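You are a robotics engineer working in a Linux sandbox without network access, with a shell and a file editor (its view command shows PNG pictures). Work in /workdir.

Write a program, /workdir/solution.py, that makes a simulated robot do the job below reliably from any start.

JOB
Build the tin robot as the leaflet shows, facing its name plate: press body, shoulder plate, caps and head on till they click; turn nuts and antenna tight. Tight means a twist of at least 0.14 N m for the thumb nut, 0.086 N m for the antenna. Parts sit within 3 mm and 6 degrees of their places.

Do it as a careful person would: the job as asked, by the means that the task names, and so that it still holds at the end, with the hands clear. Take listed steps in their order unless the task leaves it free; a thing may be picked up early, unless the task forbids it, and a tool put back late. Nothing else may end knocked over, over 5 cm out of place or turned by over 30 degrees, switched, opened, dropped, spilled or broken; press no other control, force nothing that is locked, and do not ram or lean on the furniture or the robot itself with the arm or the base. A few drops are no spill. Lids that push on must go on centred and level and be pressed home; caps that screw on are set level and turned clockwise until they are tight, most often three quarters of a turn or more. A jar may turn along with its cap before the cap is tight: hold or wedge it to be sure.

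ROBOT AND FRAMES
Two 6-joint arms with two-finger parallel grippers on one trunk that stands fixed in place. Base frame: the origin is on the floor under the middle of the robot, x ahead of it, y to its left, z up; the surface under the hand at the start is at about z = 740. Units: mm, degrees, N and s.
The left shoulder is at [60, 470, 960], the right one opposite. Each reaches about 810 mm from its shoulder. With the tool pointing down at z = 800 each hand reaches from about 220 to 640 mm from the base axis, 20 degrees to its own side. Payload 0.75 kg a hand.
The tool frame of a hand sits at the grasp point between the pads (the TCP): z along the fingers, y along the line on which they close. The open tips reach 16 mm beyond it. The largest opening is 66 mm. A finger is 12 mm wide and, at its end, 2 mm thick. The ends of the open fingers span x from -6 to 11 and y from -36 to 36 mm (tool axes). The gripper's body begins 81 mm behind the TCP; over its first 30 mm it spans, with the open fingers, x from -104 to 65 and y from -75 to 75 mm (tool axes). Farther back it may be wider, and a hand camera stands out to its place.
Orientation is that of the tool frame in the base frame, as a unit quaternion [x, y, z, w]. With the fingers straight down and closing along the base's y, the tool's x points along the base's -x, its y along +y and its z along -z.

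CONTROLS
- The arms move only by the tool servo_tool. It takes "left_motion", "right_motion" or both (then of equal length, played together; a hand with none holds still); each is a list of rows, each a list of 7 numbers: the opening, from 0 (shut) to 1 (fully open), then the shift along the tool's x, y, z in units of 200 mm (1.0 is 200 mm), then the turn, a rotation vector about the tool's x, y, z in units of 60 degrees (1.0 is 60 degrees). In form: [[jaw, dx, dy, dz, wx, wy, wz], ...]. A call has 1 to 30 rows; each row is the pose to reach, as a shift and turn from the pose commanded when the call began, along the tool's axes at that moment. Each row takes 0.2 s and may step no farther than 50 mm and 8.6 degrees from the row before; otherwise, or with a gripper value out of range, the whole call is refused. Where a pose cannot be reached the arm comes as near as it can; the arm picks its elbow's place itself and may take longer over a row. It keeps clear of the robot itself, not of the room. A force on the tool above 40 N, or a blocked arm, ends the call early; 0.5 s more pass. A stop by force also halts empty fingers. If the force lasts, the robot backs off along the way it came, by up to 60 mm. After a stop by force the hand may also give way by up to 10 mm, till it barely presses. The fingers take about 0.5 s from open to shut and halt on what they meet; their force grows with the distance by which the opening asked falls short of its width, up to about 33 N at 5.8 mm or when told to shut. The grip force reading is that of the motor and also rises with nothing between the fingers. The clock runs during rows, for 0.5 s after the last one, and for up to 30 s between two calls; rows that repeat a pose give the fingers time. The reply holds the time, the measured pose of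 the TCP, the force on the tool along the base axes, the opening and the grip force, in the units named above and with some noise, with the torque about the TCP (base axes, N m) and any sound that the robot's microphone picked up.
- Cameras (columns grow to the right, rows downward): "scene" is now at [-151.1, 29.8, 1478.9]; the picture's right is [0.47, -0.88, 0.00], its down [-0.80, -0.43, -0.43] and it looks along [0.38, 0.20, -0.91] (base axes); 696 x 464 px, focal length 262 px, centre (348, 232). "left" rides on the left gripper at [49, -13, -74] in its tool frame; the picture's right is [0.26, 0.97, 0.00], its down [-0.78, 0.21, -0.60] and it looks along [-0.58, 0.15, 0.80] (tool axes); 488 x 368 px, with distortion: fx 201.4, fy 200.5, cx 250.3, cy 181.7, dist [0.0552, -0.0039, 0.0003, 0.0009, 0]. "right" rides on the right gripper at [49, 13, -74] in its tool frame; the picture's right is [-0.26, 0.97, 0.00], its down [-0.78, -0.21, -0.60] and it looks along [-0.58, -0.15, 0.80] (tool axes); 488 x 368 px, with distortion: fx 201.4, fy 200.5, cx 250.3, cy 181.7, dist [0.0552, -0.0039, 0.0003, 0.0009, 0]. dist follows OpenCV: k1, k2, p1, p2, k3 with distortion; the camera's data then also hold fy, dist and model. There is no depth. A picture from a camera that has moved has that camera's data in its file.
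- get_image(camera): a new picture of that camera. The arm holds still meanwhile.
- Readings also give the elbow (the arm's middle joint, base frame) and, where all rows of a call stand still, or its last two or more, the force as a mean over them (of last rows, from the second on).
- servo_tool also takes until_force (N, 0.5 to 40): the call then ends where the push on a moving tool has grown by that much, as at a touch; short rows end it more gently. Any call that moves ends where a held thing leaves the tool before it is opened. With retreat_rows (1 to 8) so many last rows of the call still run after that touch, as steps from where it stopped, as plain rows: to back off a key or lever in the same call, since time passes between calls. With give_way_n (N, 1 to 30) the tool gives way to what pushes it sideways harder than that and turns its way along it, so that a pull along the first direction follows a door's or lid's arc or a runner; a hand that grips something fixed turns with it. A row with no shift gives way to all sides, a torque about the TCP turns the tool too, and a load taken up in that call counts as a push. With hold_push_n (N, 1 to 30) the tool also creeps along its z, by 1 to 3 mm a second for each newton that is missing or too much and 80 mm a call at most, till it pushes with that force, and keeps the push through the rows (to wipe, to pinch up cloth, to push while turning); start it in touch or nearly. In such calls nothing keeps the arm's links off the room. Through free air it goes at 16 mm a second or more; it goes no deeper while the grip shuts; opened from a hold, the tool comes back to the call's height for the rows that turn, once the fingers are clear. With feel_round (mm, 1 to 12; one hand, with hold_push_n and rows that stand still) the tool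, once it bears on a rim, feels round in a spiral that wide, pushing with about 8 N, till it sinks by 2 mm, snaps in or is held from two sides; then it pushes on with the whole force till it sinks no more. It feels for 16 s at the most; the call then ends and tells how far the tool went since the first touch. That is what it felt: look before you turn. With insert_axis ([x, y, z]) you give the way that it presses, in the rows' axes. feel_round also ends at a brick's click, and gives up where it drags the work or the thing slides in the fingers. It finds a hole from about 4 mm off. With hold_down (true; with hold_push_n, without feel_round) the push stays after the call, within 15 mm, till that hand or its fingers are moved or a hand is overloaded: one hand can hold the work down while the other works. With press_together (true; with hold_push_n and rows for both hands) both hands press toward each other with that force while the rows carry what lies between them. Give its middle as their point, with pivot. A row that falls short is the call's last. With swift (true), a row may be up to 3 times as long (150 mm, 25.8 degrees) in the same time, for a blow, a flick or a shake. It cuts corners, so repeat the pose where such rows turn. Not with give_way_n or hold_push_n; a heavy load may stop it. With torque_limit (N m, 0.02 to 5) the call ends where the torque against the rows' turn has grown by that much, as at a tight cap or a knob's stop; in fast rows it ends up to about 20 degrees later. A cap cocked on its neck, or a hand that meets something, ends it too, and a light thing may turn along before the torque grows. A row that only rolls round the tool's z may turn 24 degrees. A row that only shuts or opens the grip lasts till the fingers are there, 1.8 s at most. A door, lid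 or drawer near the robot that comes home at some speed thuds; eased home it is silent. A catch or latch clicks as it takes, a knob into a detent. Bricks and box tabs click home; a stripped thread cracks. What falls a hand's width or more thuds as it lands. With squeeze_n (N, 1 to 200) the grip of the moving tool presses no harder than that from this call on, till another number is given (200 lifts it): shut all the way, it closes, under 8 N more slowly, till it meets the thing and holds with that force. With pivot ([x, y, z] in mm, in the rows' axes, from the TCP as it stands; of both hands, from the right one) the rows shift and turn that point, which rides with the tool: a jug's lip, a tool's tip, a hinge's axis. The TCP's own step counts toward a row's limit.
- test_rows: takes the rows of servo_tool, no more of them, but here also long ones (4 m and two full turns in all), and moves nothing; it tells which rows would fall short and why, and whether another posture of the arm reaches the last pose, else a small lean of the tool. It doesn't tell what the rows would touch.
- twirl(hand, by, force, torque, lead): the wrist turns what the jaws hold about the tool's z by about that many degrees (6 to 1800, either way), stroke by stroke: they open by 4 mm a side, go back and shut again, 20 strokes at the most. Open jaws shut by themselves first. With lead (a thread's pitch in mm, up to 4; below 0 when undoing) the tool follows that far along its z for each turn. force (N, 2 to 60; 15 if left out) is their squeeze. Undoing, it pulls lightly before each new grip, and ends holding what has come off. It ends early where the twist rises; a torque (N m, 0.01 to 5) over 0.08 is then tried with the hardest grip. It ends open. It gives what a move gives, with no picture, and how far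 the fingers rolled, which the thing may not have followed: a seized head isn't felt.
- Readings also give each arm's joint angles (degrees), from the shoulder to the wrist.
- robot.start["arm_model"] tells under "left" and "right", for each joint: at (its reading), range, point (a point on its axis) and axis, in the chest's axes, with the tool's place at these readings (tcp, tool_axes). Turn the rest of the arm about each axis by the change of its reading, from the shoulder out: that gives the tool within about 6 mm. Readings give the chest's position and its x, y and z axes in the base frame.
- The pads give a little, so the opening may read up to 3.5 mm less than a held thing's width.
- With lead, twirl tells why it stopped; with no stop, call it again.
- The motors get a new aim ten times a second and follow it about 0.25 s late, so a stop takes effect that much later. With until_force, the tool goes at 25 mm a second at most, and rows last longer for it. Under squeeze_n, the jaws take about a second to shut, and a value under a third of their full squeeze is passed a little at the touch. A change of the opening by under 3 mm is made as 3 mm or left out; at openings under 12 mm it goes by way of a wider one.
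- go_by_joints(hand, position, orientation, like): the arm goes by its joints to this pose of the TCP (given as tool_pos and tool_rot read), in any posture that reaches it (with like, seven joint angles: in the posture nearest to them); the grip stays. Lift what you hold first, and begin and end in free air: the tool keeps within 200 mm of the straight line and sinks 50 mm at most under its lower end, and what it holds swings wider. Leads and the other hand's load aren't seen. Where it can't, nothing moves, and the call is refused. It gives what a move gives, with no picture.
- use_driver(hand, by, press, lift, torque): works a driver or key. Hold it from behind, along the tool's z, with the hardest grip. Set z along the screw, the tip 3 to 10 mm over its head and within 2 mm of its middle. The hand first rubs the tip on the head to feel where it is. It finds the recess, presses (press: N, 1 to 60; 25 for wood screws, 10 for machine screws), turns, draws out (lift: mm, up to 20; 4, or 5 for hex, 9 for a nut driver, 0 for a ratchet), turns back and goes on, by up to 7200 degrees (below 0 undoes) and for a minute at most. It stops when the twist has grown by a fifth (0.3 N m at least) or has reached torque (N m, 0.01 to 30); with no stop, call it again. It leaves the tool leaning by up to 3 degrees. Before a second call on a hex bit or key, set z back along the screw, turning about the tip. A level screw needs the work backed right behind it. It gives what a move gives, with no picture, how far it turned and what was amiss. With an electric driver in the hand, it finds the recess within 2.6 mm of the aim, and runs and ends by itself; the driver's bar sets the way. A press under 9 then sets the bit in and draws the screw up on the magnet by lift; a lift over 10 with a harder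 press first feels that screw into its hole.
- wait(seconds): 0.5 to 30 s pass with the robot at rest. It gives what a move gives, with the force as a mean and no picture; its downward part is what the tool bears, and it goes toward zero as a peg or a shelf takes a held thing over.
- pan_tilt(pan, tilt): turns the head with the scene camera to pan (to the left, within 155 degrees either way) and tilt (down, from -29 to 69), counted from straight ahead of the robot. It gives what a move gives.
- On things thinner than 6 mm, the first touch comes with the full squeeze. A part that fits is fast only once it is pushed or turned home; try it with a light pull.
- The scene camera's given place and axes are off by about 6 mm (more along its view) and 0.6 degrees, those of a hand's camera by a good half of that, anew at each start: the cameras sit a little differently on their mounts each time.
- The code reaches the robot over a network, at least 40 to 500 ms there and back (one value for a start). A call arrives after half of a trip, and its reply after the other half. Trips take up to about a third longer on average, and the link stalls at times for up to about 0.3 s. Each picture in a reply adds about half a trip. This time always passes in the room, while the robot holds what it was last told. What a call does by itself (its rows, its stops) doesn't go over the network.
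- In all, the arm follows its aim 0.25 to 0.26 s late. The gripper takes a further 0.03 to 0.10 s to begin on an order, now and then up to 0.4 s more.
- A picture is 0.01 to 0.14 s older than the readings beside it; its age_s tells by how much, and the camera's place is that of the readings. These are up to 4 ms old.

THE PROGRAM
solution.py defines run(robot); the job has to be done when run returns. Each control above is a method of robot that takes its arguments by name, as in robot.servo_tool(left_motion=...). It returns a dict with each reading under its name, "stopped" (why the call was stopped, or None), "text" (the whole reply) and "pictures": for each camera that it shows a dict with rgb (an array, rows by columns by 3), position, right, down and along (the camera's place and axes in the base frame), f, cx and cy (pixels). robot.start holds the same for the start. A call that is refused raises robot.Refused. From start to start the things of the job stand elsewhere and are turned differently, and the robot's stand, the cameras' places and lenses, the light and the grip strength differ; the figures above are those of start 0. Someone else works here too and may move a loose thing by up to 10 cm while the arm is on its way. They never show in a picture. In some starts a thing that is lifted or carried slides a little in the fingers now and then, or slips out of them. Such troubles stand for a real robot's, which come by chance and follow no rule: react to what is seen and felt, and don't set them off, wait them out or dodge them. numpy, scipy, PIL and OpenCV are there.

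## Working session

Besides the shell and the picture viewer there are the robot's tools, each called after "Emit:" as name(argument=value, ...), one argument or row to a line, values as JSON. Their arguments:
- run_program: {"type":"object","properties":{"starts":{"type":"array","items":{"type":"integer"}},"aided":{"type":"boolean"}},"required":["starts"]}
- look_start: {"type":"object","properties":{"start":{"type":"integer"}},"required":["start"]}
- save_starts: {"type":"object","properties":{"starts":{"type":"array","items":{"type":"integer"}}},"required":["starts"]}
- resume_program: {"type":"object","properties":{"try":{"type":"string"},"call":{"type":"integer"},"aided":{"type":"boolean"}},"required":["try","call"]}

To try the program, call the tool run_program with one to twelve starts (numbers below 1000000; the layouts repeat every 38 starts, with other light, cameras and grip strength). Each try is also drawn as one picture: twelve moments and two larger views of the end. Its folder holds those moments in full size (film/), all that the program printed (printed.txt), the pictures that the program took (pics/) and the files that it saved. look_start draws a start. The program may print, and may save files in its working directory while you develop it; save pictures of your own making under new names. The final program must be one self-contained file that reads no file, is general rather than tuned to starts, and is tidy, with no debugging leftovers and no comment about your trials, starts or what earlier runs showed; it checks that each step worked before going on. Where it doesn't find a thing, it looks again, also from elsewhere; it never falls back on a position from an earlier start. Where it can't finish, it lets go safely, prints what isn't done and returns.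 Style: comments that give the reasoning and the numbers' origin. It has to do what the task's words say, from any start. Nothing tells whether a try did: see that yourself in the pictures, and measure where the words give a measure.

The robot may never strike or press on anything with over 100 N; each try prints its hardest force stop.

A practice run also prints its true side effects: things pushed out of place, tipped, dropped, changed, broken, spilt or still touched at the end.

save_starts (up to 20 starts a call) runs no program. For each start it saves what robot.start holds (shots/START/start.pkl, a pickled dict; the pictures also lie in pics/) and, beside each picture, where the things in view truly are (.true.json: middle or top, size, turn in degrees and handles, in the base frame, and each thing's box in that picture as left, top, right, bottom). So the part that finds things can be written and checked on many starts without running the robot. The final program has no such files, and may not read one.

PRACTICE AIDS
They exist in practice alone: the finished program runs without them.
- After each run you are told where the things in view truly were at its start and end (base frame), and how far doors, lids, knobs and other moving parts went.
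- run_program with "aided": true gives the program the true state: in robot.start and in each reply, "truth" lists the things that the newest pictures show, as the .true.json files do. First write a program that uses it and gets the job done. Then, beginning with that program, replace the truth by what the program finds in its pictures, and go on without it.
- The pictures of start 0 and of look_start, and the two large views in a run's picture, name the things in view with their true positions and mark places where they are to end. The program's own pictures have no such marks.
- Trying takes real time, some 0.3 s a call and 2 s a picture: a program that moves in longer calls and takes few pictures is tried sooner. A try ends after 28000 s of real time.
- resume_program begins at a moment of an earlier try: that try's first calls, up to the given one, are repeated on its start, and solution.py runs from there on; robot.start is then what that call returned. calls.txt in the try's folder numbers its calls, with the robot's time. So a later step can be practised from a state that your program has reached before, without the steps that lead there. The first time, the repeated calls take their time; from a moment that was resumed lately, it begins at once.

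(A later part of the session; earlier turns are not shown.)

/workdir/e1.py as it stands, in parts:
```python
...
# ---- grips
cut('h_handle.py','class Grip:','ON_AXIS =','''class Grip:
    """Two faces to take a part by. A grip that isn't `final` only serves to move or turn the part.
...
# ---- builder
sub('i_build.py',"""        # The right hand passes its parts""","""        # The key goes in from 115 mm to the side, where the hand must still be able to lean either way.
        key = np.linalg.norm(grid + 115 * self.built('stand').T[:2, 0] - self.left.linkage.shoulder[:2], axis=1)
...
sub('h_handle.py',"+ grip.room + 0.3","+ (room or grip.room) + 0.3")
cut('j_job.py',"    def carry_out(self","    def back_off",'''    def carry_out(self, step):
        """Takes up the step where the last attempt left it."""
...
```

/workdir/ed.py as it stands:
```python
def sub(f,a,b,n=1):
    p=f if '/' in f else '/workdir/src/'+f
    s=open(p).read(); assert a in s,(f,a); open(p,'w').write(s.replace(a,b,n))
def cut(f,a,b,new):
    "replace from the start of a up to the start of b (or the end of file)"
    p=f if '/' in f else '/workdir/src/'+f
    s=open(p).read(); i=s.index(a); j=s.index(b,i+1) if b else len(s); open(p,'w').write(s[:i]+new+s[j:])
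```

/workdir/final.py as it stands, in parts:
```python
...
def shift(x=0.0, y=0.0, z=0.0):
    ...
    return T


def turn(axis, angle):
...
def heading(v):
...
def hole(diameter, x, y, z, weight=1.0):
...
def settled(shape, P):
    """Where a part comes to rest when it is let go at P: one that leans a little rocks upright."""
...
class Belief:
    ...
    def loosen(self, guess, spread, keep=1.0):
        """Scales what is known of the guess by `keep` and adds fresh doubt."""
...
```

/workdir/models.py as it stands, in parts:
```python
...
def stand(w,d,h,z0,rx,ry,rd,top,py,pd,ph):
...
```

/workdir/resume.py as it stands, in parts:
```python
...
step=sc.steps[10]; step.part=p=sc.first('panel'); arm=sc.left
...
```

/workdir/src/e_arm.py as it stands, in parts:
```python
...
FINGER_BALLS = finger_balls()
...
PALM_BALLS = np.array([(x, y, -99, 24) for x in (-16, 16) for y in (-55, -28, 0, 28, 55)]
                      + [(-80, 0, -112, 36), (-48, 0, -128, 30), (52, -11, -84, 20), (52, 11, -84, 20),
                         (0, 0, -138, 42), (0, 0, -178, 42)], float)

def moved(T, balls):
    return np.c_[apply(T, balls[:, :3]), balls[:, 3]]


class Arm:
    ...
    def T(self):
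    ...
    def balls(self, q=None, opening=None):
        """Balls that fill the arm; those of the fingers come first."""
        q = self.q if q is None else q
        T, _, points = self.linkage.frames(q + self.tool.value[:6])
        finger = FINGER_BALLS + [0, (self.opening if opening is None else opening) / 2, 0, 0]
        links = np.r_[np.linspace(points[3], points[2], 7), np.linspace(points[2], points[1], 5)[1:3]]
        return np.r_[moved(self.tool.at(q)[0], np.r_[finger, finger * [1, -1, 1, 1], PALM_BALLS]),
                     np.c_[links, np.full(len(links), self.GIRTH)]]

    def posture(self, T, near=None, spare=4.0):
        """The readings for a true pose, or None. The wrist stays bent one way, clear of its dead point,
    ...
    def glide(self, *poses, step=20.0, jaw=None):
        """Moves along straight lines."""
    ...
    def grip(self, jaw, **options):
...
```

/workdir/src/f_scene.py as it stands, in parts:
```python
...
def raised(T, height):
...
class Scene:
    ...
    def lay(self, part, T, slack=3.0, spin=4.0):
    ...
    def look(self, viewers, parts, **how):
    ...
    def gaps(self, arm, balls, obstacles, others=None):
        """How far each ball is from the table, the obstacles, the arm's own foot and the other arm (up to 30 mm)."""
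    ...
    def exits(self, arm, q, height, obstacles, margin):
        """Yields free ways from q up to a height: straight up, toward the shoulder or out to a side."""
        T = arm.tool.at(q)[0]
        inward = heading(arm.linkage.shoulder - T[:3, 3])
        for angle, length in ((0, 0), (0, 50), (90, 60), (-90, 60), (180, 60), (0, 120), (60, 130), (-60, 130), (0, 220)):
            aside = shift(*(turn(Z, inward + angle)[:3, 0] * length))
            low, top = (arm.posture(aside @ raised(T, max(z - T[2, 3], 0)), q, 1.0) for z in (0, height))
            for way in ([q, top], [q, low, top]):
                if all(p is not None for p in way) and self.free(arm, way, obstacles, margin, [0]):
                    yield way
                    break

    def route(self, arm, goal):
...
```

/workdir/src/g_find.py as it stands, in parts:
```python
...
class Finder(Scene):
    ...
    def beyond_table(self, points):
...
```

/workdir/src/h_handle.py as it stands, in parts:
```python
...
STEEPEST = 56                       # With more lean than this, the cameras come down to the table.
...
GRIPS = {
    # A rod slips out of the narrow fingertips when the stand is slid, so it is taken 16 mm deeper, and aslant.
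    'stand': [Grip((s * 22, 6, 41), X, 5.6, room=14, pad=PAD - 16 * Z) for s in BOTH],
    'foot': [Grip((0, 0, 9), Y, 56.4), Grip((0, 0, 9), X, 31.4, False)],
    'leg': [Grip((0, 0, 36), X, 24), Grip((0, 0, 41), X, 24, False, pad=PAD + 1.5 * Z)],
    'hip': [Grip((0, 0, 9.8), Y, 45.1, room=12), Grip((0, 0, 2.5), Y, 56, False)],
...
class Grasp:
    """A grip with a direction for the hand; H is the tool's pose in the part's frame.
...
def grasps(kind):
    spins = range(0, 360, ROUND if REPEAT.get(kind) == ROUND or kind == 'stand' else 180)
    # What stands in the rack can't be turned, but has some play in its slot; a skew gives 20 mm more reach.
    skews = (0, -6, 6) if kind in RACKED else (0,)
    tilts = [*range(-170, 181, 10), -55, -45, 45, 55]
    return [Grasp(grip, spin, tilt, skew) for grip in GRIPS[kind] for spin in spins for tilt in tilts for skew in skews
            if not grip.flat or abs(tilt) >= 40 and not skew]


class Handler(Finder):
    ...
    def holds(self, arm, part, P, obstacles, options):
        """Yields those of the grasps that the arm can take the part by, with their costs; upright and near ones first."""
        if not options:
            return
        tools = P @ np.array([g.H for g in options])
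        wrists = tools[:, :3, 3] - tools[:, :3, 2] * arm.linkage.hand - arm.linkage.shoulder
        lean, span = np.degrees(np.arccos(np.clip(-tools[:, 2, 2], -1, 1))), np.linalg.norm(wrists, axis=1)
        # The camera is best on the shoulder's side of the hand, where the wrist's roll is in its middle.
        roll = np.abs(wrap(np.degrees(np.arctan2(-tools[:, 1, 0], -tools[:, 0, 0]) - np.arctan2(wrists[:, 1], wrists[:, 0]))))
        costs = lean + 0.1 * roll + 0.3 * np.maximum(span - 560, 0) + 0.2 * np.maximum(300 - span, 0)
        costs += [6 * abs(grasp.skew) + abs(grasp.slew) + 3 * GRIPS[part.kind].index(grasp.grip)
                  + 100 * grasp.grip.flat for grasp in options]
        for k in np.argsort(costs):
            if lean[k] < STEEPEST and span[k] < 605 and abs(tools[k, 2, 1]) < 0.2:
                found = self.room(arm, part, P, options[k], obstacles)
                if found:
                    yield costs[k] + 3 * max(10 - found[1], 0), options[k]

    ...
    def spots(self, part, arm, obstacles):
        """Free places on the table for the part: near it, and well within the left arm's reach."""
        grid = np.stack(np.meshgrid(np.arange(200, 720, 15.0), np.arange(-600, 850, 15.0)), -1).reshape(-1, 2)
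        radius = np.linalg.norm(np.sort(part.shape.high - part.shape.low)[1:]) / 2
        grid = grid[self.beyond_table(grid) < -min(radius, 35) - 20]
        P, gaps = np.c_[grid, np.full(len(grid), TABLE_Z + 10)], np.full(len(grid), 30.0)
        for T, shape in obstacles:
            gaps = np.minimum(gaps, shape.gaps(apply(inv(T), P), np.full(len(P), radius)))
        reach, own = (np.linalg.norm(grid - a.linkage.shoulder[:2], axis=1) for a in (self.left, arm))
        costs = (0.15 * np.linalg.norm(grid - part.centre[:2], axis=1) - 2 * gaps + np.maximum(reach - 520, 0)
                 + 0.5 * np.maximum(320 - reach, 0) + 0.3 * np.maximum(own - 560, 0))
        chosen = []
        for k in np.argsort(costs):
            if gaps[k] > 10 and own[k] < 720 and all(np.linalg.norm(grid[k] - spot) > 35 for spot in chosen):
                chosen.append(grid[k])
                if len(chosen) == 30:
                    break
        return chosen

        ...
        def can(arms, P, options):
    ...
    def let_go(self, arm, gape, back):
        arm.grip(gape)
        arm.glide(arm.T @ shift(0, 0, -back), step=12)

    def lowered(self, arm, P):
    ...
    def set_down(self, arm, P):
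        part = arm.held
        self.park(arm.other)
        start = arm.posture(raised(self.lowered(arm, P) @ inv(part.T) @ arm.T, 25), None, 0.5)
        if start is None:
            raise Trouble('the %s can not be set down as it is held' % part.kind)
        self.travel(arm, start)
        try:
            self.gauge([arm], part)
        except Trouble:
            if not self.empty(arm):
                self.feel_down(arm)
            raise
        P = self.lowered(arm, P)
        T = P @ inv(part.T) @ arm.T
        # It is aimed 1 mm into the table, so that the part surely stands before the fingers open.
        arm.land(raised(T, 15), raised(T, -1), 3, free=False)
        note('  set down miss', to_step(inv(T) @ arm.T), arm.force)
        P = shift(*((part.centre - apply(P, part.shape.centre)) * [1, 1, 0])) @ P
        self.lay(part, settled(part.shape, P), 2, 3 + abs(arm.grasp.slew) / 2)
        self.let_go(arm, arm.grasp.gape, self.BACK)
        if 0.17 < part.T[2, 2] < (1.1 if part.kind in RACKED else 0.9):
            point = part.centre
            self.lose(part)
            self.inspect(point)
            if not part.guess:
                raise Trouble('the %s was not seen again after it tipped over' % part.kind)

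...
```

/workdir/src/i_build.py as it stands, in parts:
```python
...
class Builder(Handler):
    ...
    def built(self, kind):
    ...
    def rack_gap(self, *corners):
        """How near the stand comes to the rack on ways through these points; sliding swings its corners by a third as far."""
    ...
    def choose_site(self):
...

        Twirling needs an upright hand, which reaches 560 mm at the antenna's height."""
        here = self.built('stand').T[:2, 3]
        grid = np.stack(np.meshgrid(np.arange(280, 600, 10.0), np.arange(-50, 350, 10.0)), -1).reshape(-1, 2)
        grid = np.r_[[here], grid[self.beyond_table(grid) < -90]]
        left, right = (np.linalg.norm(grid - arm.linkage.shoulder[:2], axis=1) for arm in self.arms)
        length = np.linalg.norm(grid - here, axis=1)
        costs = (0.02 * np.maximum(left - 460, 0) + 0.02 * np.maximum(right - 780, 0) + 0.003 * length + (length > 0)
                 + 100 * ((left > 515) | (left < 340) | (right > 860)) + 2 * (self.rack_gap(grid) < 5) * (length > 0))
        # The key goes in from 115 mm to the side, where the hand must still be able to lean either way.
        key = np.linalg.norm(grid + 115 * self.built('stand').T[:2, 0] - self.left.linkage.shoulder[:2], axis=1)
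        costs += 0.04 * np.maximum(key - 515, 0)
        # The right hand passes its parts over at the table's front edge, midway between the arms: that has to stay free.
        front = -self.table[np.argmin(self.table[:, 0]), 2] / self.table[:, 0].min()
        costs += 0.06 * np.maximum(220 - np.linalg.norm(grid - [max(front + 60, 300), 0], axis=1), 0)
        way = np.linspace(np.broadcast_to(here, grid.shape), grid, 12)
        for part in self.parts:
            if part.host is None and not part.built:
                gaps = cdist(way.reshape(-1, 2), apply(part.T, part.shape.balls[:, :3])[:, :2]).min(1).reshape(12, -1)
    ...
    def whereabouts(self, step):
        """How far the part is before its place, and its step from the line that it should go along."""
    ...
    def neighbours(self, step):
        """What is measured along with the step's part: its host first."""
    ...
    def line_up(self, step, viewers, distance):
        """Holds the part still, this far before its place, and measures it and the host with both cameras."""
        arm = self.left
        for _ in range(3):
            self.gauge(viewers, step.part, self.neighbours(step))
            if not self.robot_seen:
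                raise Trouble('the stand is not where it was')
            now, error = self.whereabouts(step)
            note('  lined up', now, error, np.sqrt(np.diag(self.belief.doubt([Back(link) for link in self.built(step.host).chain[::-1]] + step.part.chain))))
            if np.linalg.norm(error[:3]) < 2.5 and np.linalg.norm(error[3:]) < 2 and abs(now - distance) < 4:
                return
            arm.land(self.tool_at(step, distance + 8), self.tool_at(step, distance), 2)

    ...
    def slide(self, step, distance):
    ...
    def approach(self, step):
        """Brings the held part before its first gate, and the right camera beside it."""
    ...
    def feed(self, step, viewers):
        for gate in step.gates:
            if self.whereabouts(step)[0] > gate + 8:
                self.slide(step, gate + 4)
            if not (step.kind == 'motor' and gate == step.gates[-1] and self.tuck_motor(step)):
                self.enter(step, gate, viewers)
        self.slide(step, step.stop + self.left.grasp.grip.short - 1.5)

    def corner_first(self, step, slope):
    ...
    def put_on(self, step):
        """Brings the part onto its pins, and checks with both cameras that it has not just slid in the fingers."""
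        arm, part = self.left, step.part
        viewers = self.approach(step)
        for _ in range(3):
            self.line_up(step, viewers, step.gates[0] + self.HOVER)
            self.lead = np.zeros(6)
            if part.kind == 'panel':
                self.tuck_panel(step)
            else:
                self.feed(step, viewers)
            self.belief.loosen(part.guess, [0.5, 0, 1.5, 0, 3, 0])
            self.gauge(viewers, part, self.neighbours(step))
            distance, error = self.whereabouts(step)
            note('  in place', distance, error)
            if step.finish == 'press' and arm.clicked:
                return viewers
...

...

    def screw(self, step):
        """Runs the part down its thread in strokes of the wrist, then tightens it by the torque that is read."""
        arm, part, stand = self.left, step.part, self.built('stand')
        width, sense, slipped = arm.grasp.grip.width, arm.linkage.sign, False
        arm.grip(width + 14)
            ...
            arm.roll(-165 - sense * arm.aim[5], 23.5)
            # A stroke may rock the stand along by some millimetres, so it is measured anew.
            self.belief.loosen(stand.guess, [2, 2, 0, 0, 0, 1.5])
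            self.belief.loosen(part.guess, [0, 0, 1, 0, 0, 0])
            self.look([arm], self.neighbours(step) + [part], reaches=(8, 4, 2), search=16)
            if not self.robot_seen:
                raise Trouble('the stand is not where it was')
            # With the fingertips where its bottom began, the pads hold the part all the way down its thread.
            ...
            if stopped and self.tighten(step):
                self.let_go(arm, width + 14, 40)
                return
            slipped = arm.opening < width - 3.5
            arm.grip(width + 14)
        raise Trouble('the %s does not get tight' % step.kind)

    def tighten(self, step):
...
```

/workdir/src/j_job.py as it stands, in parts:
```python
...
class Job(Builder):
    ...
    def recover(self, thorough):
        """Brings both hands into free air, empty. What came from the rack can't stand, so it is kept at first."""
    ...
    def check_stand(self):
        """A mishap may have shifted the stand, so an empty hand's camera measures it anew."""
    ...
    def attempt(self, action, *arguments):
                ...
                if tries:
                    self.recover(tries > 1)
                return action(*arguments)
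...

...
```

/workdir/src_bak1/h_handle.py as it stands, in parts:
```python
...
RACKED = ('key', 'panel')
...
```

View /workdir/v/a.png

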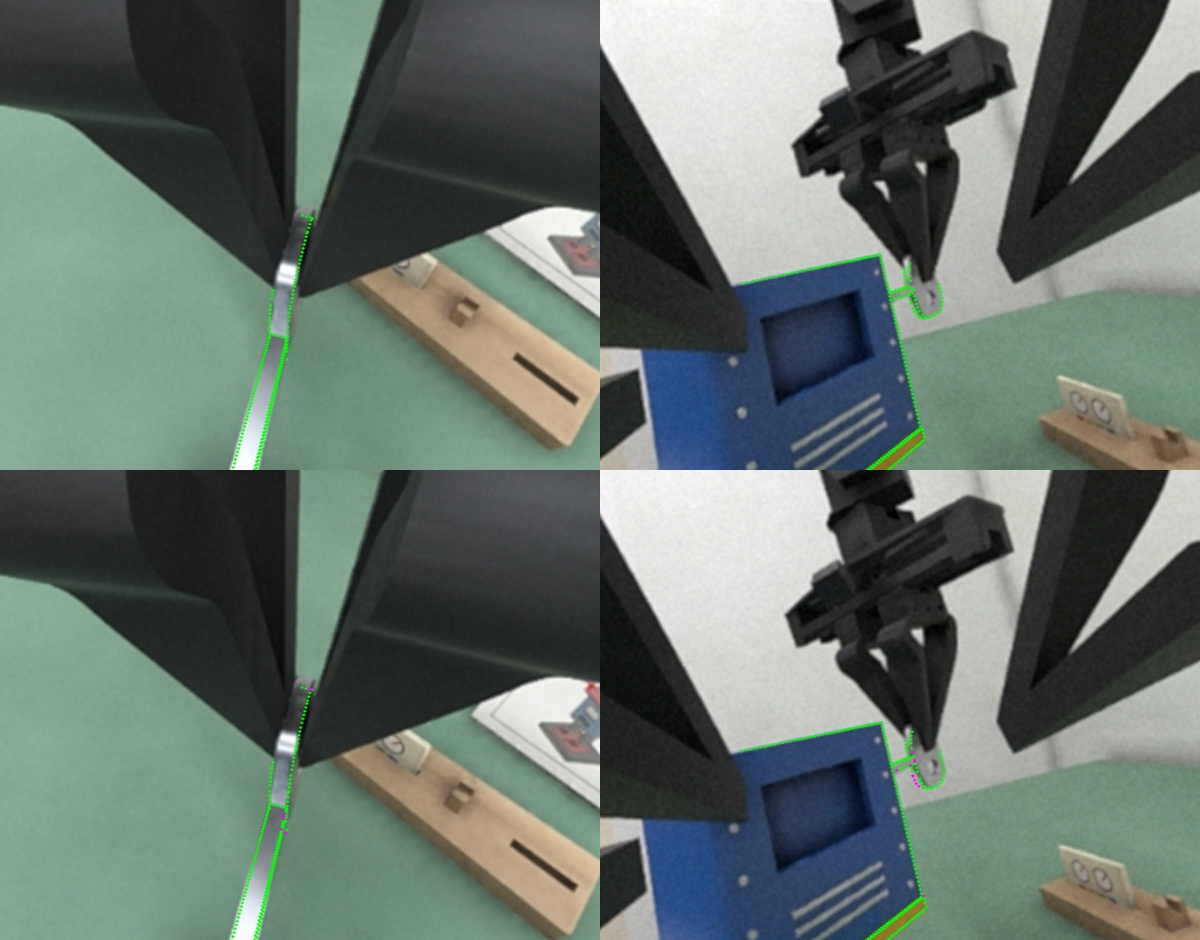

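```bash
cd /workdir && cp -r src src_bak8 && python - <<'E'
from ed import *
# A: grasps that run into the part itself are left out
sub('h_handle.py','''    return [Grasp(grip, spin, tilt, skew) for grip in GRIPS[kind] for spin in spins for tilt in tilts for skew in skews
            if not grip.flat or abs(tilt) >= 40 and not skew]
''','''    options = (Grasp(grip, spin, tilt, skew) for grip in GRIPS[kind] for spin in spins for tilt in tilts for skew in skews
               if not grip.flat or abs(tilt) >= 40 and not skew)

    def fits(grasp):
        balls = moved(grasp.H, hand_balls(grasp.gape))
        return SHAPES[kind].gaps(balls[:, :3], balls[:, 3]).min() >= 0

    return list(filter(fits, options))
''')
sub('e_arm.py','''def moved(T, balls):''','''def hand_balls(opening):
    finger = FINGER_BALLS + [0, opening / 2, 0, 0]
    return np.r_[finger, finger * [1, -1, 1, 1], PALM_BALLS]


def moved(T, balls):''')
sub('e_arm.py','''        finger = FINGER_BALLS + [0, (self.opening if opening is None else opening) / 2, 0, 0]
''','')
sub('e_arm.py','''np.r_[finger, finger * [1, -1, 1, 1], PALM_BALLS]),
                     np.c_[links''','''hand_balls(self.opening if opening is None else opening)),
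                     np.c_[links''')
# B
sub('h_handle.py','''        if 0.17 < part.T[2, 2] < (1.1 if part.kind in RACKED else 0.9):
''','''        # What was held askew has swung in the fingers, and what can't stand has tipped over.
        if arm.grasp.slew or 0.17 < part.T[2, 2] < (1.1 if part.kind in RACKED else 0.9):
''')
sub('h_handle.py',"was not seen again after it tipped over","was not seen again after it was set down")
sub('h_handle.py',"self.lay(part, settled(part.shape, P), 2, 3 + abs(arm.grasp.slew) / 2)","self.lay(part, settled(part.shape, P), 2, 3)")
# E
sub('h_handle.py','''        arm.grip(gape)
        arm.glide(arm.T @ shift(0, 0, -back), step=12)
''','''        """Opens the fingers and draws them back, or else up."""
        arm.grip(gape)
        ways = [arm.T @ shift(0, 0, -back), raised(arm.T, back), arm.T @ shift(0, 0, -back / 2)]
        arm.glide(next((T for T in ways if arm.posture(T, arm.q, 1.0) is not None), ways[-1]), step=12)
''')
# F
sub('h_handle.py','''                 + 0.5 * np.maximum(320 - reach, 0) + 0.3 * np.maximum(own - 560, 0))''','''                 + 0.5 * np.maximum(320 - reach, 0) + 0.3 * np.maximum(own - 560, 0) + 0.6 * np.maximum(self.beyond_table(grid) + 90, 0))''')
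sub('i_build.py','''                 + 100 * ((left > 515) | (left < 340) | (right > 860)) + 2 * (self.rack_gap(grid) < 5) * (length > 0))
''','''                 + 100 * ((left > 515) | (left < 340) | (right > 860)) + 2 * (self.rack_gap(grid) < 5) * (length > 0))
        costs += 0.012 * np.maximum(self.beyond_table(grid) + 170, 0)       # What falls should stay on the table.
''')
sub('f_scene.py','''        inward = heading(arm.linkage.shoulder - T[:3, 3])
        for angle, length in ((0, 0), (0, 50), (90, 60), (-90, 60), (180, 60), (0, 120), (60, 130), (-60, 130), (0, 220)):
            aside = shift(*(turn(Z, inward + angle)[:3, 0] * length))
''','''        inward = heading(arm.linkage.shoulder - T[:3, 3])
        asides = [shift(*(turn(Z, inward + angle)[:3, 0] * length)) for angle, length in (
            (0, 0), (0, 50), (90, 60), (-90, 60), (180, 60), (0, 120), (60, 130), (-60, 130), (0, 220))]
        if arm.held and height > T[2, 3]:
            # What falls may bounce by half its height, so a load only goes up away from the table's edge, if it can.
            options = [shift(*(turn(Z, angle)[:3, 0] * length)) for length in (0, 50, 100, 150) for angle in range(0, 360, 30)]
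            asides[:0] = islice((aside for aside in options[11:] if self.beyond_table((aside @ T)[:2, 3]) < (TABLE_Z - height) * 0.6), 8)
        for aside in asides:
''')
# C
sub('i_build.py','''            # A stroke may rock the stand along by some millimetres, so it is measured anew.
            self.belief.loosen(stand.guess, [2, 2, 0, 0, 0, 1.5])
            self.belief.loosen(part.guess, [0, 0, 1, 0, 0, 0])
            self.look([arm], self.neighbours(step) + [part], reaches=(8, 4, 2), search=16)
            if not self.robot_seen:
''','''            if not self.follow_stand(step, 1.5):
''')
sub('i_build.py','''                self.let_go(arm, width + 14, 40)
                return
''','''                self.let_go(arm, width + 14, 40)
                step.done = True
                if not self.follow_stand(step, 5):
                    self.check_stand()
                return
''')
sub('i_build.py','''    def screw(self, step):
''','''    def follow_stand(self, step, spin):
        """A stroke may rock the stand along by some millimetres and turn it, so it is measured anew."""
        self.belief.loosen(self.built('stand').guess, [2, 2, 0, 0, 0, spin])
        self.belief.loosen(step.part.guess, [0, 0, 1, 0, 0, 0])
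        self.look([self.left], self.neighbours(step) + [step.part], reaches=(12, 8, 4, 2), search=16)
        return self.robot_seen

    def screw(self, step):
''')
sub('i_build.py',"arm, part, stand = self.left, step.part, self.built('stand')\n        width, sense","arm = self.left\n        width, sense")
# D
sub('i_build.py','''        self.slide(step, step.stop + self.left.grasp.grip.short - 1.5)
''','''        end = step.stop + self.left.grasp.grip.short
        self.slide(step, end - 1.5)
        if not step.finish and self.whereabouts(step)[0] > end + 1.5:
            self.slide(step, end - 6)       # The soft arm needs more lead against a tight hole.
''')
sub('i_build.py','''        viewers = self.approach(step)
        for _ in range(3):
            self.line_up''','''        for _ in range(3):
            viewers = self.approach(step)
            self.line_up''')
sub('j_job.py',"self.recover(tries > 1)","self.recover(tries % 3 == 0)")
E
cat src/g_find.py
```

```text
# ---------------------------------------------------------------------------
# Finding the parts: the scene camera shows where something lies, and a hand's camera what it is.
# ---------------------------------------------------------------------------

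def grown(mask, by):
    return cv2.dilate(mask.astype(np.uint8), cv2.getStructuringElement(cv2.MORPH_ELLIPSE, (2 * by + 1,) * 2)) > 0


def opened(mask, size):
    """The mask without what is thinner than `size` pixels."""
    return ndimage.grey_opening(mask, size)


def islands(mask):
    """The mask's connected pieces, the largest first, each as an array of pixels (column, row)."""
    labels, count = ndimage.label(mask, np.ones((3, 3)))
    return sorted((np.argwhere(labels == k + 1)[:, ::-1] for k in range(count)), key=len, reverse=True)


def posed(family, P):
    return [(P @ T, shape) for T, shape in family]


class View:
    """A picture with its camera's pose C, for comparing whole areas of colour."""

    def __init__(self, picture, C):
        self.picture, self.C, self.gains = picture, C, {}
        self.grid = np.dstack(np.meshgrid(np.arange(picture.width), np.arange(picture.height)))
        self.rays = (picture.rays(self.grid) @ C[:3, :3].T).reshape(picture.height, picture.width, 3)
        # A hole or a small black thing takes on the hue round it, but it is darker than any shadow.
        light = picture.tint[..., 2]
        self.pit = ramp(ndimage.grey_closing(light, 13) - light, 0.3, 0.7)
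        self.bare = ramp(np.hypot(*np.moveaxis(picture.tint[..., :2], 2, 0)), 0.16, 0.07) * ramp(light, -1.3, -0.9) * (1 - self.pit)
        self.green = self.bare > 0.4

    def ground(self, uv, height=0.0):
        """Where the pixels lie on a level this far above the table."""
        rays = self.picture.rays(uv) @ self.C[:3, :3].T
        return self.C[:3, 3] + rays * (TABLE_Z + height - self.C[2, 3]) / np.minimum(rays[:, 2:], -0.05)

    def pixels(self, points):
        return self.picture.project(apply(inv(self.C), points))

    def paint(self, bodies, window=np.s_[:, :], margin=0.0):
        """The colours that these posed shapes would show in a window of the picture; -1 where there is none."""
        rays = self.rays[window].reshape(-1, 3)
        depth, colours = (TABLE_Z - 10 - self.C[2, 3]) / np.minimum(rays[:, 2], -1e-6), np.full(len(rays), -1)
        for T, shape in bodies:
            d, c = (shape if margin else shape.painted).cast(apply(inv(T), self.C[:3, 3]), rays @ T[:3, :3], margin)
            colours[d < depth] = c[d < depth]
            depth = np.minimum(depth, d)
        return colours.reshape(self.rays[window].shape[:2])

    def window(self, bodies, samples=999):
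        """The part of the picture that holds the shapes, thinned out to about so many samples a side."""
        uv = self.pixels(np.concatenate([apply(T, shape.vertices) for T, shape in bodies]))
        low, high = (np.clip(c, 0, [self.picture.width, self.picture.height]).astype(int) for c in (uv.min(0) - 1, uv.max(0) + 2))
        step = 1 + (high - low).max() // samples
        return np.s_[low[1]:high[1]:step, low[0]:high[0]:step]

    def gain(self, colour):
        """What a pixel says for a shape that has this colour there: 1.3 if it has it too, -1 if it is bare table."""
        if colour not in self.gains:
            like = self.picture.likeness
            if colour == HOLE:
                # A hole shows its dark wall or the table, but not the bright paint round it.
                gain = 0.3 + np.maximum(1 - np.max([like(c) for c in (RED, BLUE, YELLOW, ORANGE)], axis=0), self.pit)
            elif colour == BLACK:
                gain = 0.3 + np.maximum(like(colour), self.pit) - 1.3 * self.bare
            else:
                # Steel mirrors the table, so the table's colour says less against it.
                gain = 0.3 + like(colour) * (1 - self.pit) - (0.7 if colour == STEEL else 1.3) * self.bare
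            self.gains[colour] = gain.astype(np.float32)
        return self.gains[colour]


class Draft:
    """One answer to what a blob is: a part with its riders, at the pose P."""

    def __init__(self, part, family, rest, P):
        self.part, self.family, self.rest, self.P = part, family, rest, P

    def settle(self, view, blob):
        """Slides the draft to where it explains the most. Returns False if its size or main colour rules it out."""
        # The first pass only centres it, since its size in the picture changes with its place.
        for nudges in ([0], np.linspace(-0.4, 0.4, 9)):
            bodies = posed(self.family, self.P)
            window = view.window(bodies, 3 * len(nudges) + 10)
            colours, area = view.paint(bodies, window), window[0].step ** 2
            uv, colours = view.grid[window][colours >= 0], colours[colours >= 0]
            main = np.bincount(np.r_[colours, TABLE]).argmax()
            # Of a steel part, the blob may hold no more than the face that doesn't mirror the table.
            if not (0.35 < len(uv) * area / len(blob) < (5 if main == STEEL else 2.8)
                    and view.picture.likeness(main)[blob[:, 1], blob[:, 0]].mean() > 0.12):
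                return False
            shifts = blob.mean(0) - uv.mean(0) + np.array(list(product(nudges, nudges))) * math.sqrt(len(uv) * area)
            gains = area * sum(sample(view.gain(c), uv[colours == c][:, None] + shifts).sum(0) for c in np.unique(colours))
            self.gain = gains.max()
            self.move(view, view.pixels(apply(self.P, self.part.shape.centre)) + shifts[gains.argmax()], self.P)
        return True

    def move(self, view, uv, P):
        """Lays the draft on the table with its middle at a pixel, turned as P is."""
        M = P @ inv(self.rest)
        spot = view.ground(uv, apply(self.rest, self.part.shape.centre)[2] - TABLE_Z)[0]
        self.P = shift(*spot[:2]) @ turn(Z, heading([M[0, 0] + M[1, 1], M[1, 0] - M[0, 1]])) @ self.rest

    def sharpen(self, view, fingers):
        """Fits the draft's edges, with some freedom off the table for a camera that isn't calibrated yet."""
        middle = shift(*apply(self.P, self.part.shape.centre))
        guess = Guess(middle)
        sightings = [Sighting(view.picture, shape, [inv(view.C), guess, inv(middle) @ T]) for T, shape in posed(self.family, self.P)]
        Belief((guess, [4, 4, 5, 2, 2, 9])).fit(sightings + fingers, (8, 4, 2))
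        self.support = max(s.support for s in sightings)
        self.show(view, guess.value @ inv(middle) @ self.P)

    def show(self, view, fitted):
        """Paints the draft at the pose that was fitted, and sums up what the picture says for it."""
        self.fitted, bodies = fitted, posed(self.family, fitted)
        self.move(view, view.pixels(apply(fitted, self.part.shape.centre)), fitted)
        window = view.window(bodies)
        self.colours = np.full(view.green.shape, -1)
        self.colours[window] = view.paint(bodies, window)
        self.gain = sum(view.gain(c)[self.colours == c].sum() for c in np.unique(self.colours) if c >= 0)
        self.quality = self.gain / 1.3 / max((self.colours >= 0).sum(), 1)
        return self

    def reversed(self, view):
        """The draft turned end for end within the same outline, so that only its marks can tell the two apart."""
        middle = self.part.shape.centre
        fitted = self.fitted @ shift(*middle) @ turn(self.rest[2, :3], 180) @ shift(*-middle)
        return Draft(self.part, self.family, self.rest, None).show(view, fitted)

    def same(self, other):
        if other.rest is not self.rest:
            return False
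        repeat = REPEAT.get(self.part.kind, 360) if abs(self.rest[2, 2]) > 0.9 else 180 if self.part.kind in ENDS_ALIKE else 360
        return abs(wrap(heading((self.P @ inv(other.P))[:3, 0]) * 360 / repeat)) * repeat / 360 < 20

    def lead_over(self, other, view):
        """How many pixels speak for this draft against the other, leaving out slivers along the edges."""
        differ = opened(self.colours != other.colours, 2)
        own, rival = self.colours[differ], other.colours[differ]
        # Brightness counts for a third, as it changes with the shade.
        mine, theirs, seen = (tint * [1, 1, 0.3] for tint in (TINTS[own], TINTS[rival], view.picture.tint[differ]))
        votes = ((2 * seen - mine - theirs) * (mine - theirs)).sum(1) / (((mine - theirs) ** 2).sum(1) + 1e-6)
        holes = (own == HOLE) * 1 - (rival == HOLE)
        return np.where(holes, holes * (2 * view.pit[differ] - 1), np.clip(votes, -1, 1)).sum()


class Finder(Scene):
    # Till the parts are found, the hands stay above the tallest of them, the stand's rods.
    UNKNOWN = (shift(500, 0, TABLE_Z), Shape(box(1000, 2000, 0, 100, BLACK)))
    SURE = 12       # A wrong draft leads by a few pixels at the most.
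    sought = ()     # The parts that the last search did not find.
    puzzles = ()    # The places at which it saw something that it could not make out.
    scene_error = np.eye(4)     # The scene camera's true pose in the frame of its given one.

    def family(self, root):
        return [(inv(root.T) @ part.T, part.shape) for part in self.kit if part.root is root]

    def missing(self):
        return [part for part in self.kit if part.host is None and not part.guess]

    def identify(self, view, blob, fingers):
        """The draft that explains the blob best, with its lead over the next best; None if there is none."""
        ways = {(part.kind, *(up.round(1) + 0)): (part, up) for part in self.kit if part.host is None for up in part.ups}
        drafts = []
        for part, up in ways.values():
            family, rest = self.family(part), resting(part.shape, up)
            for yaw in range(0, REPEAT.get(part.kind, 360) if abs(up[2]) > 0.9 else 360, 15):
                draft = Draft(part, family, rest, None)
                draft.move(view, blob.mean(0), turn(Z, yaw) @ rest)
                if draft.settle(view, blob):
                    drafts.append(draft)
                elif yaw == 0:
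                    break
        best = []
        for draft in sorted(drafts, key=lambda draft: -draft.gain):
            if (sum(other.rest is draft.rest for other in best) < 4 and len(best) < 12 + 3 * len(draft.part.ups)
                    and draft.gain > 0.4 * max([other.gain for other in best] + [0]) and not any(map(draft.same, best))):
                best.append(draft)
        for draft in best:
            draft.sharpen(view, fingers)
        best = sorted((draft for draft in best if draft.support > 0.45), key=lambda draft: -draft.gain)
        best[1:1] = [draft.reversed(view) for draft in best[:1]]
        best = [draft for k, draft in enumerate(best) if not any(map(draft.same, best[:k]))]
        for draft in best:
            draft.lead = min((draft.lead_over(other, view) for other in best if other is not draft), default=99)
        note_drafts(view, blob, best)
        return max(best, key=lambda draft: draft.lead, default=None)

    def beyond_table(self, points):
        return (points[..., :2] @ self.table[:, :2].T + self.table[:, 2]).max(-1)

    def scan(self, arm, point, hunches):
        """Finds what the arm's last picture shows besides the known parts.

        A thing that is partly hidden, or that could as well be another, waits for a better view. If there
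        is such a thing near the point, its place is returned, and what it seems to be is added to `hunches`."""
        picture, C = arm.picture, arm.T @ arm.mount.value
        known = sorted((part for part in self.parts if not isinstance(part.root.host, Arm)
                        and 0 < apply(inv(C), part.centre)[2] < 330
                        and picture.inside(picture.project(apply(inv(C), part.centre)))), key=lambda part: -part.shape.radius)
        if known:
            found = self.fit([arm], known, (8, 4, 2), 20)
            for part in known:
                if part.host is None and not part.built and part not in self.hidden:
                    if part.doubted and found[part] < FOUND:
                        note('  phantom', part.kind, part.centre)
                        self.forget(part)
                    part.doubted = found[part] < FOUND + 0.15 * part.doubted
            known = [part for part in known if part.root.guess and (found[part] > FOUND or part in self.hidden or part.built)]
        view, fingers = View(picture, arm.T @ arm.mount.value), self.fingers(arm, arm)
        hiding = [(view.C @ follow(s.chain)[0], s.shape) for s in fingers]
        blocked = grown(view.paint(hiding, margin=1.0) >= 0, 3) | ~picture.inside(view.grid, 2)
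        # The leaflet's place is known only roughly, so its outline is taken from the picture: a wide area without green.
        behind = (view.paint(self.fixtures[:2], margin=15.0) >= 0) & grown(opened(~opened(view.green, 5), 35), 3)
        behind |= self.beyond_table(view.ground(view.grid)).reshape(blocked.shape) > 60
        rest = ~view.green & ~blocked & ~behind & (view.paint([(part.T, part.shape) for part in known], margin=3.0) < 0)
        tried = []

        def blobs(mask):
            for blob in islands(opened(mask, 2)):
                spot = view.ground(blob.mean(0), 12)[0]
                # The smallest part covers 200 square millimetres, and steel may show only by half.
                if (len(blob) > 30 and len(blob) * (apply(inv(view.C), spot)[2] / picture.f[0]) ** 2 > 100
                        and np.linalg.norm(spot - view.C[:3, 3]) < 330 and self.beyond_table(spot) < 10):
                    yield blob, spot, np.linalg.norm(view.ground(blob, 12) - point, axis=1).min() < 35

        # Things that overlap in the picture are told apart by their colours.
        for colour in (None, BLUE, RED, YELLOW, WOOD, BLACK, None):
            for blob, spot, wanted in blobs(rest if colour is None else rest & (picture.likeness(colour) > 0.5)):
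                if not self.missing() or any(np.linalg.norm(spot - other) < 8 for other in tried):
                    continue
                tried.append(spot)
                draft = self.identify(view, blob, fingers)
                # A piece of a large part can look like a small one, so a small one has to be seen whole.
                if (not draft or draft.lead <= self.SURE and not wanted
                        or not picture.inside(view.pixels(apply(draft.fitted, draft.part.shape.vertices))).all()
                        or grown(blocked, 1)[draft.colours >= 0].mean() > 0.2 * (draft.part.shape.radius > 45)):
                    continue
                part = self.adopt(arm, draft, known)
                if part and draft.lead > self.SURE:
                    known += [member for member in self.kit if member.root is part]
                    rest &= ~grown(draft.colours >= 0, 3)
                    note('  found', part.kind, part.centre, part.T[2, :3], heading(part.T[:3, 0]))
                elif part:
                    hunches.append((draft.lead, part, part.T))
                    self.forget(part)
        return next((spot for _, spot, wanted in blobs(rest) if wanted and self.missing()), None)

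    def adopt(self, arm, draft, seen):
        """Takes the draft for a known part of its kind that should be near there, or else for a missing one."""
        kin = [part for part in self.kit if part.kind == draft.part.kind and part.host is None and part not in seen]
        spot = apply(draft.P, draft.part.shape.centre)
        kin = [part for part in kin if part.guess and np.linalg.norm(part.centre - spot) < 45] + [part for part in kin if not part.guess]
        if not kin:
            return None
        part, saved = kin[0], self.belief.save()
        before = dict(vars(part))
        self.lay(part, draft.P, 25, 10)
        family = [member for member in self.kit if member.root is part]
        if part.kind in ('stand', 'rack'):
            draft.lead = self.way_round(arm, part, family)
        # The right shape has some 70 to 85 % of its edges in the picture, a wrong one up to 55 %.
        if self.fit([arm], family, (4, 2))[part] > 0.6:
            part.doubted = not part.built
            return part
        self.belief.restore(saved)
        vars(part).update(before)
        return None

    def way_round(self, arm, part, family):
        """The stand's plate and the rack's block are alike end for end, and steel takes on the colours round it.

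        So the edges decide which way they face. Returns by how much; a wrong way wins by 6 points at the most."""
        start, ways, scores = self.belief.save(), [part.links, part.links + [turn(Z, 180)]], []
        for part.links in ways:
            sightings = self.sightings(arm, family)
            self.belief.fit(sightings, (4, 2))
            scores.append(sum((2 * s.support - 1) * s.seen for s in sightings))
            self.belief.restore(start)
        part.links = ways[np.argmax(scores)]
        note('  way round', part.kind, *scores)
        return np.ptp(scores)

    def viewpoint(self, arm, point, yaws, pitches):
        facing = heading(point - arm.linkage.shoulder)
        for yaw, pitch, distance in product(yaws, pitches, (225, 255, 290)):
            T = self.aimed(arm, point, downward(point, facing + yaw, pitch), distance, (0, -0.4))
            q, line_of_sight = arm.posture(T), np.linspace(point, (T @ arm.mount.value)[:3, 3], 12)[3:]
            if (q is not None and DECK.gaps(line_of_sight, np.full(9, 10.0)).min() > 0
                    and self.gaps(arm, arm.balls(q, Arm.FULL), self.obstacles(), ()).min() > 15):
                return q
        return None

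    def inspect(self, point, aside=False):
        """Looks at a point from above, then from round about, till it is clear what lies there."""
        arms = sorted((arm for arm in self.arms if not arm.held),
                      key=lambda arm: np.linalg.norm(point - arm.linkage.shoulder) + 120 * self.parked(arm))
        hunches, aslant, views = [], (30, 20, 10, 0, 40), 0
        angles = [((0, 25, -25), (0, 12, 25, 40, -15, -30)), ((60, 40), aslant), ((-60, -40), aslant),
                  ((0, 15, -15), aslant), ((130, 100), aslant), ((-130, -100), aslant)]
        for arm, (yaws, pitches) in product(arms, angles[aside:]):
            q = self.viewpoint(arm, point, yaws, pitches) if views < 6 else None
            if q is not None:
                self.park(arm.other)
                self.travel(arm, q, Arm.FULL)
                arm.shoot()
                note_view(self, arm, point)
                point, views = self.scan(arm, point, hunches), views + 1
                if point is None:
                    return
        self.puzzles = [*self.puzzles, point]
        for _, part, T in sorted(hunches, key=lambda hunch: -hunch[0])[:1]:
            if not part.guess:
                note('  hunch', part.kind, T[:3, 3])
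                self.lay(part, T, 6, 4)

    def overview(self):
        """A picture of the whole table, with the pixels that the arms cover."""
        picture = Picture(self.robot.get_image(camera='scene')['pictures']['scene'])
        view = View(picture, picture.read @ self.scene_error)
        view.arms = np.zeros_like(view.green)
        for *centre, radius in np.concatenate([arm.balls() for arm in self.arms]):
            way = centre - view.C[:3, 3]
            view.arms |= view.rays @ unit(way) > math.cos((radius + 25) / np.linalg.norm(way))
        return view

    def map_table(self, view):
        """The table is the hull of the largest green area, and the leaflet the largest white area on it."""
        top = cv2.convexHull(islands(opened(view.green, 3))[0].astype(np.int32))
        self.table = ConvexHull(view.ground(top)[:, :2]).equations
        tint = view.picture.tint
        white = (tint[..., 0] + tint[..., 1] > 0.15) & (np.abs(tint[..., 0] - tint[..., 1]) < 0.2) & (tint[..., 2] > 0.05)
        white &= cv2.fillConvexPoly(np.zeros(white.shape, np.uint8), top, 1) > 0
        sheet = islands(ndimage.binary_closing(white, np.ones((3, 3))))[0]
        foot = view.ground([(u, sheet[sheet[:, 0] == u, 1].max() + 0.5) for u in np.unique(sheet[:, 0])])
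        # Parts in front of the leaflet notch its foot line, so the line that the most points lie on is taken.
        lines = [(a, unit(b - a)) for a, b in zip(foot, foot[len(foot) // 3:])]
        near = max((np.abs(np.cross(way, foot - a)[:, 2]) < 6 for a, way in lines), key=np.sum)
        slope, offset = np.polyfit(foot[near, 1], foot[near, 0], 1)
        y = (foot[near, 1].min() + foot[near, 1].max()) / 2
        self.fixtures[1:] = [(shift(slope * y + offset, y, TABLE_Z) @ turn(Z, -heading([1, slope])), LEAFLET)]

    def calibrate(self, view):
        """The hands' cameras have placed the parts to some 2 mm, which tells where the scene camera truly is."""
        camera = Guess(view.C)
        Belief((camera, [6, 6, 10, 0.6, 0.6, 0.6])).fit(
            [Sighting(view.picture, part.shape, [Back(camera), part.T]) for part in self.parts], (9, 6, 3, 2))
        self.scene_error = inv(view.picture.read) @ camera.value
        note('scene', to_step(self.scene_error), self.fixtures[1][0][:2, 3])
        self.map_table(View(view.picture, camera.value))
        note('leaflet', self.fixtures[1][0][:2, 3])

    def gone(self, view, part):
        """Whether the scene picture shows bare table where the part should be, give or take 15 mm."""
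        bodies = posed(self.family(part), part.T)
        window = view.window(bodies)
        own = view.paint(bodies, window) >= 0
        return own.any() and grown(opened(~view.green, 2), 4)[window][own].mean() < 0.4

    def leads(self, view):
        """Points at which the scene picture shows something besides the known parts."""
        known = view.paint([body for body in self.obstacles() if body is not self.UNKNOWN], margin=9.0) >= 0
        inside = self.beyond_table(view.ground(view.grid)).reshape(known.shape) < -8
        blobs = islands(opened(~view.green & inside & ~known & ~view.arms, 2))
        return [view.ground(blob.mean(0), 12)[0] for blob in blobs if len(blob) > 7]

    def blind_spots(self, view):
        """Points round which the scene picture doesn't show all of the table, the most hidden first."""
        grid = np.array(list(product(range(220, 800, 95), range(-650, 800, 95), [TABLE_Z + 12])))
        round_about = (grid[:, None] + np.array(list(product(*[range(-45, 46, 15)] * 2, [-12])))).reshape(-1, 3)
        free = self.beyond_table(round_about) < 0
        for T, shape in self.obstacles():
            if shape is not self.UNKNOWN[1]:
                free &= shape.gaps(apply(inv(T), round_about + 5 * Z), np.zeros(len(free))) > 12
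        hidden = (sample(~view.green * np.float32(1), view.pixels(round_about)) * free).reshape(len(grid), -1).mean(1)
        return [grid[k] for k in np.argsort(-hidden) if hidden[k] > 0.03]

    def search(self, view, needed):
        """Follows up the scene picture till nothing is missing. A glint can make one part look like another,
        so each is seen twice. Only for `needed` parts does the search go on where the scene camera can't see."""
        visited, checked, self.puzzles = [self.left.T[:3, 3]], [], []

        def fresh(points, done):
            return [p for p in points if cdist([p], done or [Z]).min() > 20
                    and min(np.linalg.norm((p - arm.linkage.shoulder)[:2]) for arm in self.arms) < 800]

        while True:
            leads = fresh(self.leads(view), visited) if self.missing() else []
            doubted = fresh([part.centre for part in self.parts if part.doubted and part.host is None], checked)
            points = sorted(leads or doubted, key=lambda p: np.linalg.norm(p - visited[-1]))
            if not points and any(part in needed for part in self.missing()):
                points = fresh(self.blind_spots(view), visited)
            if not points:
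                return
            note('lead', points[0], len(leads), len(doubted), [part.kind for part in self.missing()][:4])
            aside = bool(doubted and not leads)
            (checked if aside else visited).append(points[0])
            self.inspect(points[0], aside)

    def take_stock(self, needed):
        """Checks that the loose parts are still where they were, and looks for the missing ones."""
        if self.table is not None:
            view = self.overview()
            for part in self.parts:
                if part.host is None and self.gone(view, part):
                    note('gone', part.kind, part.centre)
                    self.forget(part)
        if not any(part in needed or part not in self.sought for part in self.missing()):
            return
        for arm in self.arms:
            self.park(arm)
        self.left.call('pan_tilt', pan=0, tilt=50)
        view, first = self.overview(), self.scene_error is Finder.scene_error
        if first:
            self.map_table(view)
        self.fixtures.append(self.UNKNOWN)
        try:
            self.search(view, needed)
            if any(part in needed for part in self.missing()):
                self.search(view, needed)
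        finally:
            self.fixtures.pop()
        if first:
            self.calibrate(view)
        self.sought = self.missing()
        for part in self.sought:
            self.lose(part)

    def seek(self, arm, part):
        """The part is not where it was thought to be; it may still be in the picture."""
        point, root = part.centre, part.root
        self.forget(root)
        self.scan(arm, point, [])
        if not root.guess:
            raise Trouble('the %s is not where it was' % root.kind)
```

```bash
cd /workdir && python - <<'E'
from ed import *
sub('i_build.py','''                step.done = True
                if not self.follow_stand''','''                if not self.follow_stand''')
sub('h_handle.py','''        for k in np.argsort(costs):
            if lean[k] < STEEPEST''','''        # Chance keeps a grasp that has failed from being tried over and over.
        costs += 25 * part.misses * np.random.random(len(options))
        for k in np.argsort(costs):
            if lean[k] < STEEPEST''')
E
cat dr.py; cat dev.py | head -30; cat devsol.py; (time python dr.py 0 6 30 36 7) 2>&1 | tail -30
```

```text
from rp import *
class Dry(Job):
    def take_stock(s,needed): pass
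    def survey_stand(s): pass
    def park(s,arm): arm.tool.q=s.rest_posture(arm)
    def travel(s,arm,goal,jaw=None):
        if goal is None: raise Trouble('out of reach')
        if s.route(arm,goal) is None: s.log.append('NOROUTE')
        arm.tool.q=goal
    def sight(s,*a): pass
    def close_on(s,arm,part,g):
        s.park(arm.other); s.travel(arm,arm.posture(s.tool_for(part.T,g)@shift(0,0,-s.BACK),None,.5))
        arm.tool.q=arm.posture(s.tool_for(part.T,g)); arm.glide=lambda *p,**k: setattr(arm.tool,'q',arm.line([arm.T,*p],20,arm.q)[-1]); arm.grip=lambda *a,**k:None
        return True
    def pick(s,arm,part,g):
        s.close_on(arm,part,g); s.cur=part; arm.grasp=g; arm.glide(raised(arm.T,30)); return True
    def set_down(s,arm,P,blind=False):
        s.log.append(s.cur.kind[:3]+arm.side[0]+('s%d'%arm.grasp.slew if arm.grasp.slew else '')); s.lay(s.cur,settled(s.cur.shape,P))
    def drag_stand(s,site): s.log.append('DRAG'); Job.drag_stand(s,site); s.lay(s.built('stand'),s.built('stand').T)
def scene(s,truth):
    if os.path.exists('lay/%d.pkl'%s):
        sc=load('../lay/%d.pkl'%s); L=layout(s); d=dict(L)
        for k,m in (('stand','stand'),('rack','key')):
            p=sc.first(k)
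            if abs(wrap(heading(sc.first(m).T[:3,0])-heading(d[m][:3,0])))>90: sc.lay(p,p.T@turn(Z,180))
        if truth:
            w=world(s)
            for p in sc.kit:
                if p.host is None and not any(q.kind==p.kind and np.linalg.norm(q.centre-p.centre)<25 for q in w.parts):
                    for q in w.missing():
                        if q.kind==p.kind: w.lay(q,p.T); break
            w.table=sc.table; w.fixtures=sc.fixtures; sc=w
    else: sc=world(s)
    sc.__class__=Dry; sc.log=[]
    for a in sc.arms: sc.park(a); a.opening=66
    return sc
def rehearse(sc):
    t0=time.time(); fails=[]
    try: sc.prepare_site()
    except Trouble as e: fails.append('SETUP '+str(e))
    sc.log.append('|')
    for step in sc.steps:
        kin=[p for p in sc.parts if p.kind==step.kind and not p.built]
        if kin:
            step.part=sc.choose(step)
            try: sc.fetch(step.part,sc.final_grasps(step))
            except Trouble as e: fails.append('%s at %s'%(e,step.part.centre[:2].round())); 
        else: step.part=next(p for p in sc.kit if p.kind==step.kind and not p.built); sc.log.append('?'+step.kind)
        sc.seat(step,[.1]*6); step.done=True; sc.park(sc.left)
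    return ' '.join(sc.log),fails,round(time.time()-t0)
if __name__=='__main__':
    for s in map(int,sys.argv[2:]):
        try: print(s,*rehearse(scene(s,int(sys.argv[1]))),flush=True)
        except Exception as e: import traceback; print(s,traceback.format_exc()[-400:],flush=True)
import glob as _g, pickle, sys, os, time, json
for _f in sorted(_g.glob('/workdir/src/*.py')): exec(compile(open(_f).read(),_f,'exec'))
from mont import mont
np.set_printoptions(linewidth=200,suppress=True,precision=2)
def overlay(sightings,scale=3,crop=True,pad=12,size=None,flip=True):
    pic=sightings[0].picture
    im=cv2.resize(np.clip(pic.rgb[:,:,::-1],0,255).astype(np.uint8),None,fx=scale,fy=scale,interpolation=cv2.INTER_CUBIC)
    act=lay_out(sightings,2.0); pts=[]
    for s in act:
        s.find_edges(3); s.pull(.9)
        for uv,sh in zip(s.uv,s.shares):
            p=(uv+.5)*scale-.5; pts.append(p)
            cv2.circle(im,(int(p[0]*16),int(p[1]*16)),12,(0,255,0) if sh>.4 else (255,0,255),-1,cv2.LINE_AA,4)
    if crop and pts:
        pts=np.array(pts); lo=pts.min(0); hi=pts.max(0); c=(lo+hi)/2; h=int(max(hi-lo)/2+pad*scale)
        im=cv2.getRectSubPix(im,(2*h,2*h),(round(c[0])-.5,round(c[1])-.5))
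    if size: im=cv2.resize(im,(size,int(size*im.shape[0]/im.shape[1])),interpolation=cv2.INTER_AREA if im.shape[1]>size else cv2.INTER_CUBIC)
    return cv2.rotate(im,cv2.ROTATE_180) if flip else im
NAME={'robot stand':'stand','robot foot':'foot','robot leg':'leg','hip plate':'hip','spring motor':'motor','chest panel':'panel','winding key':'key','robot arm':'arm','neck ring':'ring','crown disc':'crown','thumb nut':'nut','robot body':'body','shoulder plate':'shoulder','robot head':'head','shoulder cap':'cap','antenna':'antenna'}
def truth_pose(t):
    n=NAME[t['name']]; T=shift(*t['centre'])@turn(Z,t['yaw'])@turn(X,t['tilt'])@shift(*-SHAPES[n].centre)
    if n not in('panel','key') and t['foot_top_z'][0]<742:
        T[2,3]+=740-(apply(T,SHAPES[n].vertices)[:,2].min() if t['tilt']>45 else T[2,3])
    return n,T
import sys; sys.path.insert(0,'/workdir')
from xp import *
def run(robot):
    if robot.start['time_s']>1:
        exec(open('/workdir/resume.py').read(),dict(globals(),robot=Rec(robot))); return
    sc=Job(Rec(robot)); n=int(os.getcwd().split('start')[-1])
    if 4180<=n<4300:
        sc.attempt(sc.take_stock,sc.kit); save(sc,'stock'); json.dump(list(G.every.values()),open('/workdir/lay/%d.json'%(n%38),'w'))
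        os.system('cp ck_%d.pkl /workdir/lay/%d.pkl; rm -f ck_*.pkl'%(G.n,n%38)); robot.pan_tilt(pan=150,tilt=-25); return
    if 1000<=n<2000:
        exec(open('/workdir/e4.py').read(),globals())
        K=['leg','cap','motor','foot','crown','arm','head','nut','antenna','hip','body','ring','shoulder']; k=(n*7)%13
        droptest(sc,(K[k:]+K[:k])*2,n)
    else:
        if 2000<=n<3000:
            old=Builder.press
            Builder.press=lambda s,step,T: None if s.left.held else old(s,step,T)
        sc.run()
    note_stage(sc,'end'); report(sc)
6 fool hipl DRAG | legr bodls-15 bodl shor armr armr capr rinr hear hear cror antrs-30 antr [] 17
30 fool DRAG DRAG | bodls45 bodl shor armr armr capr capr rinr hear cror antr antr [] 28
36 hipl DRAG antl | fools-15 nutl bodls-15 bodl shor armr armr capr capr heal heal cror antl [] 35
7 fool nutl motl DRAG | fool nutl bodl shol armr armr capr capr hear hear cror antr antr [] 15

real	1m35.337s
user	1m34.504s
sys	0m0.257s
```

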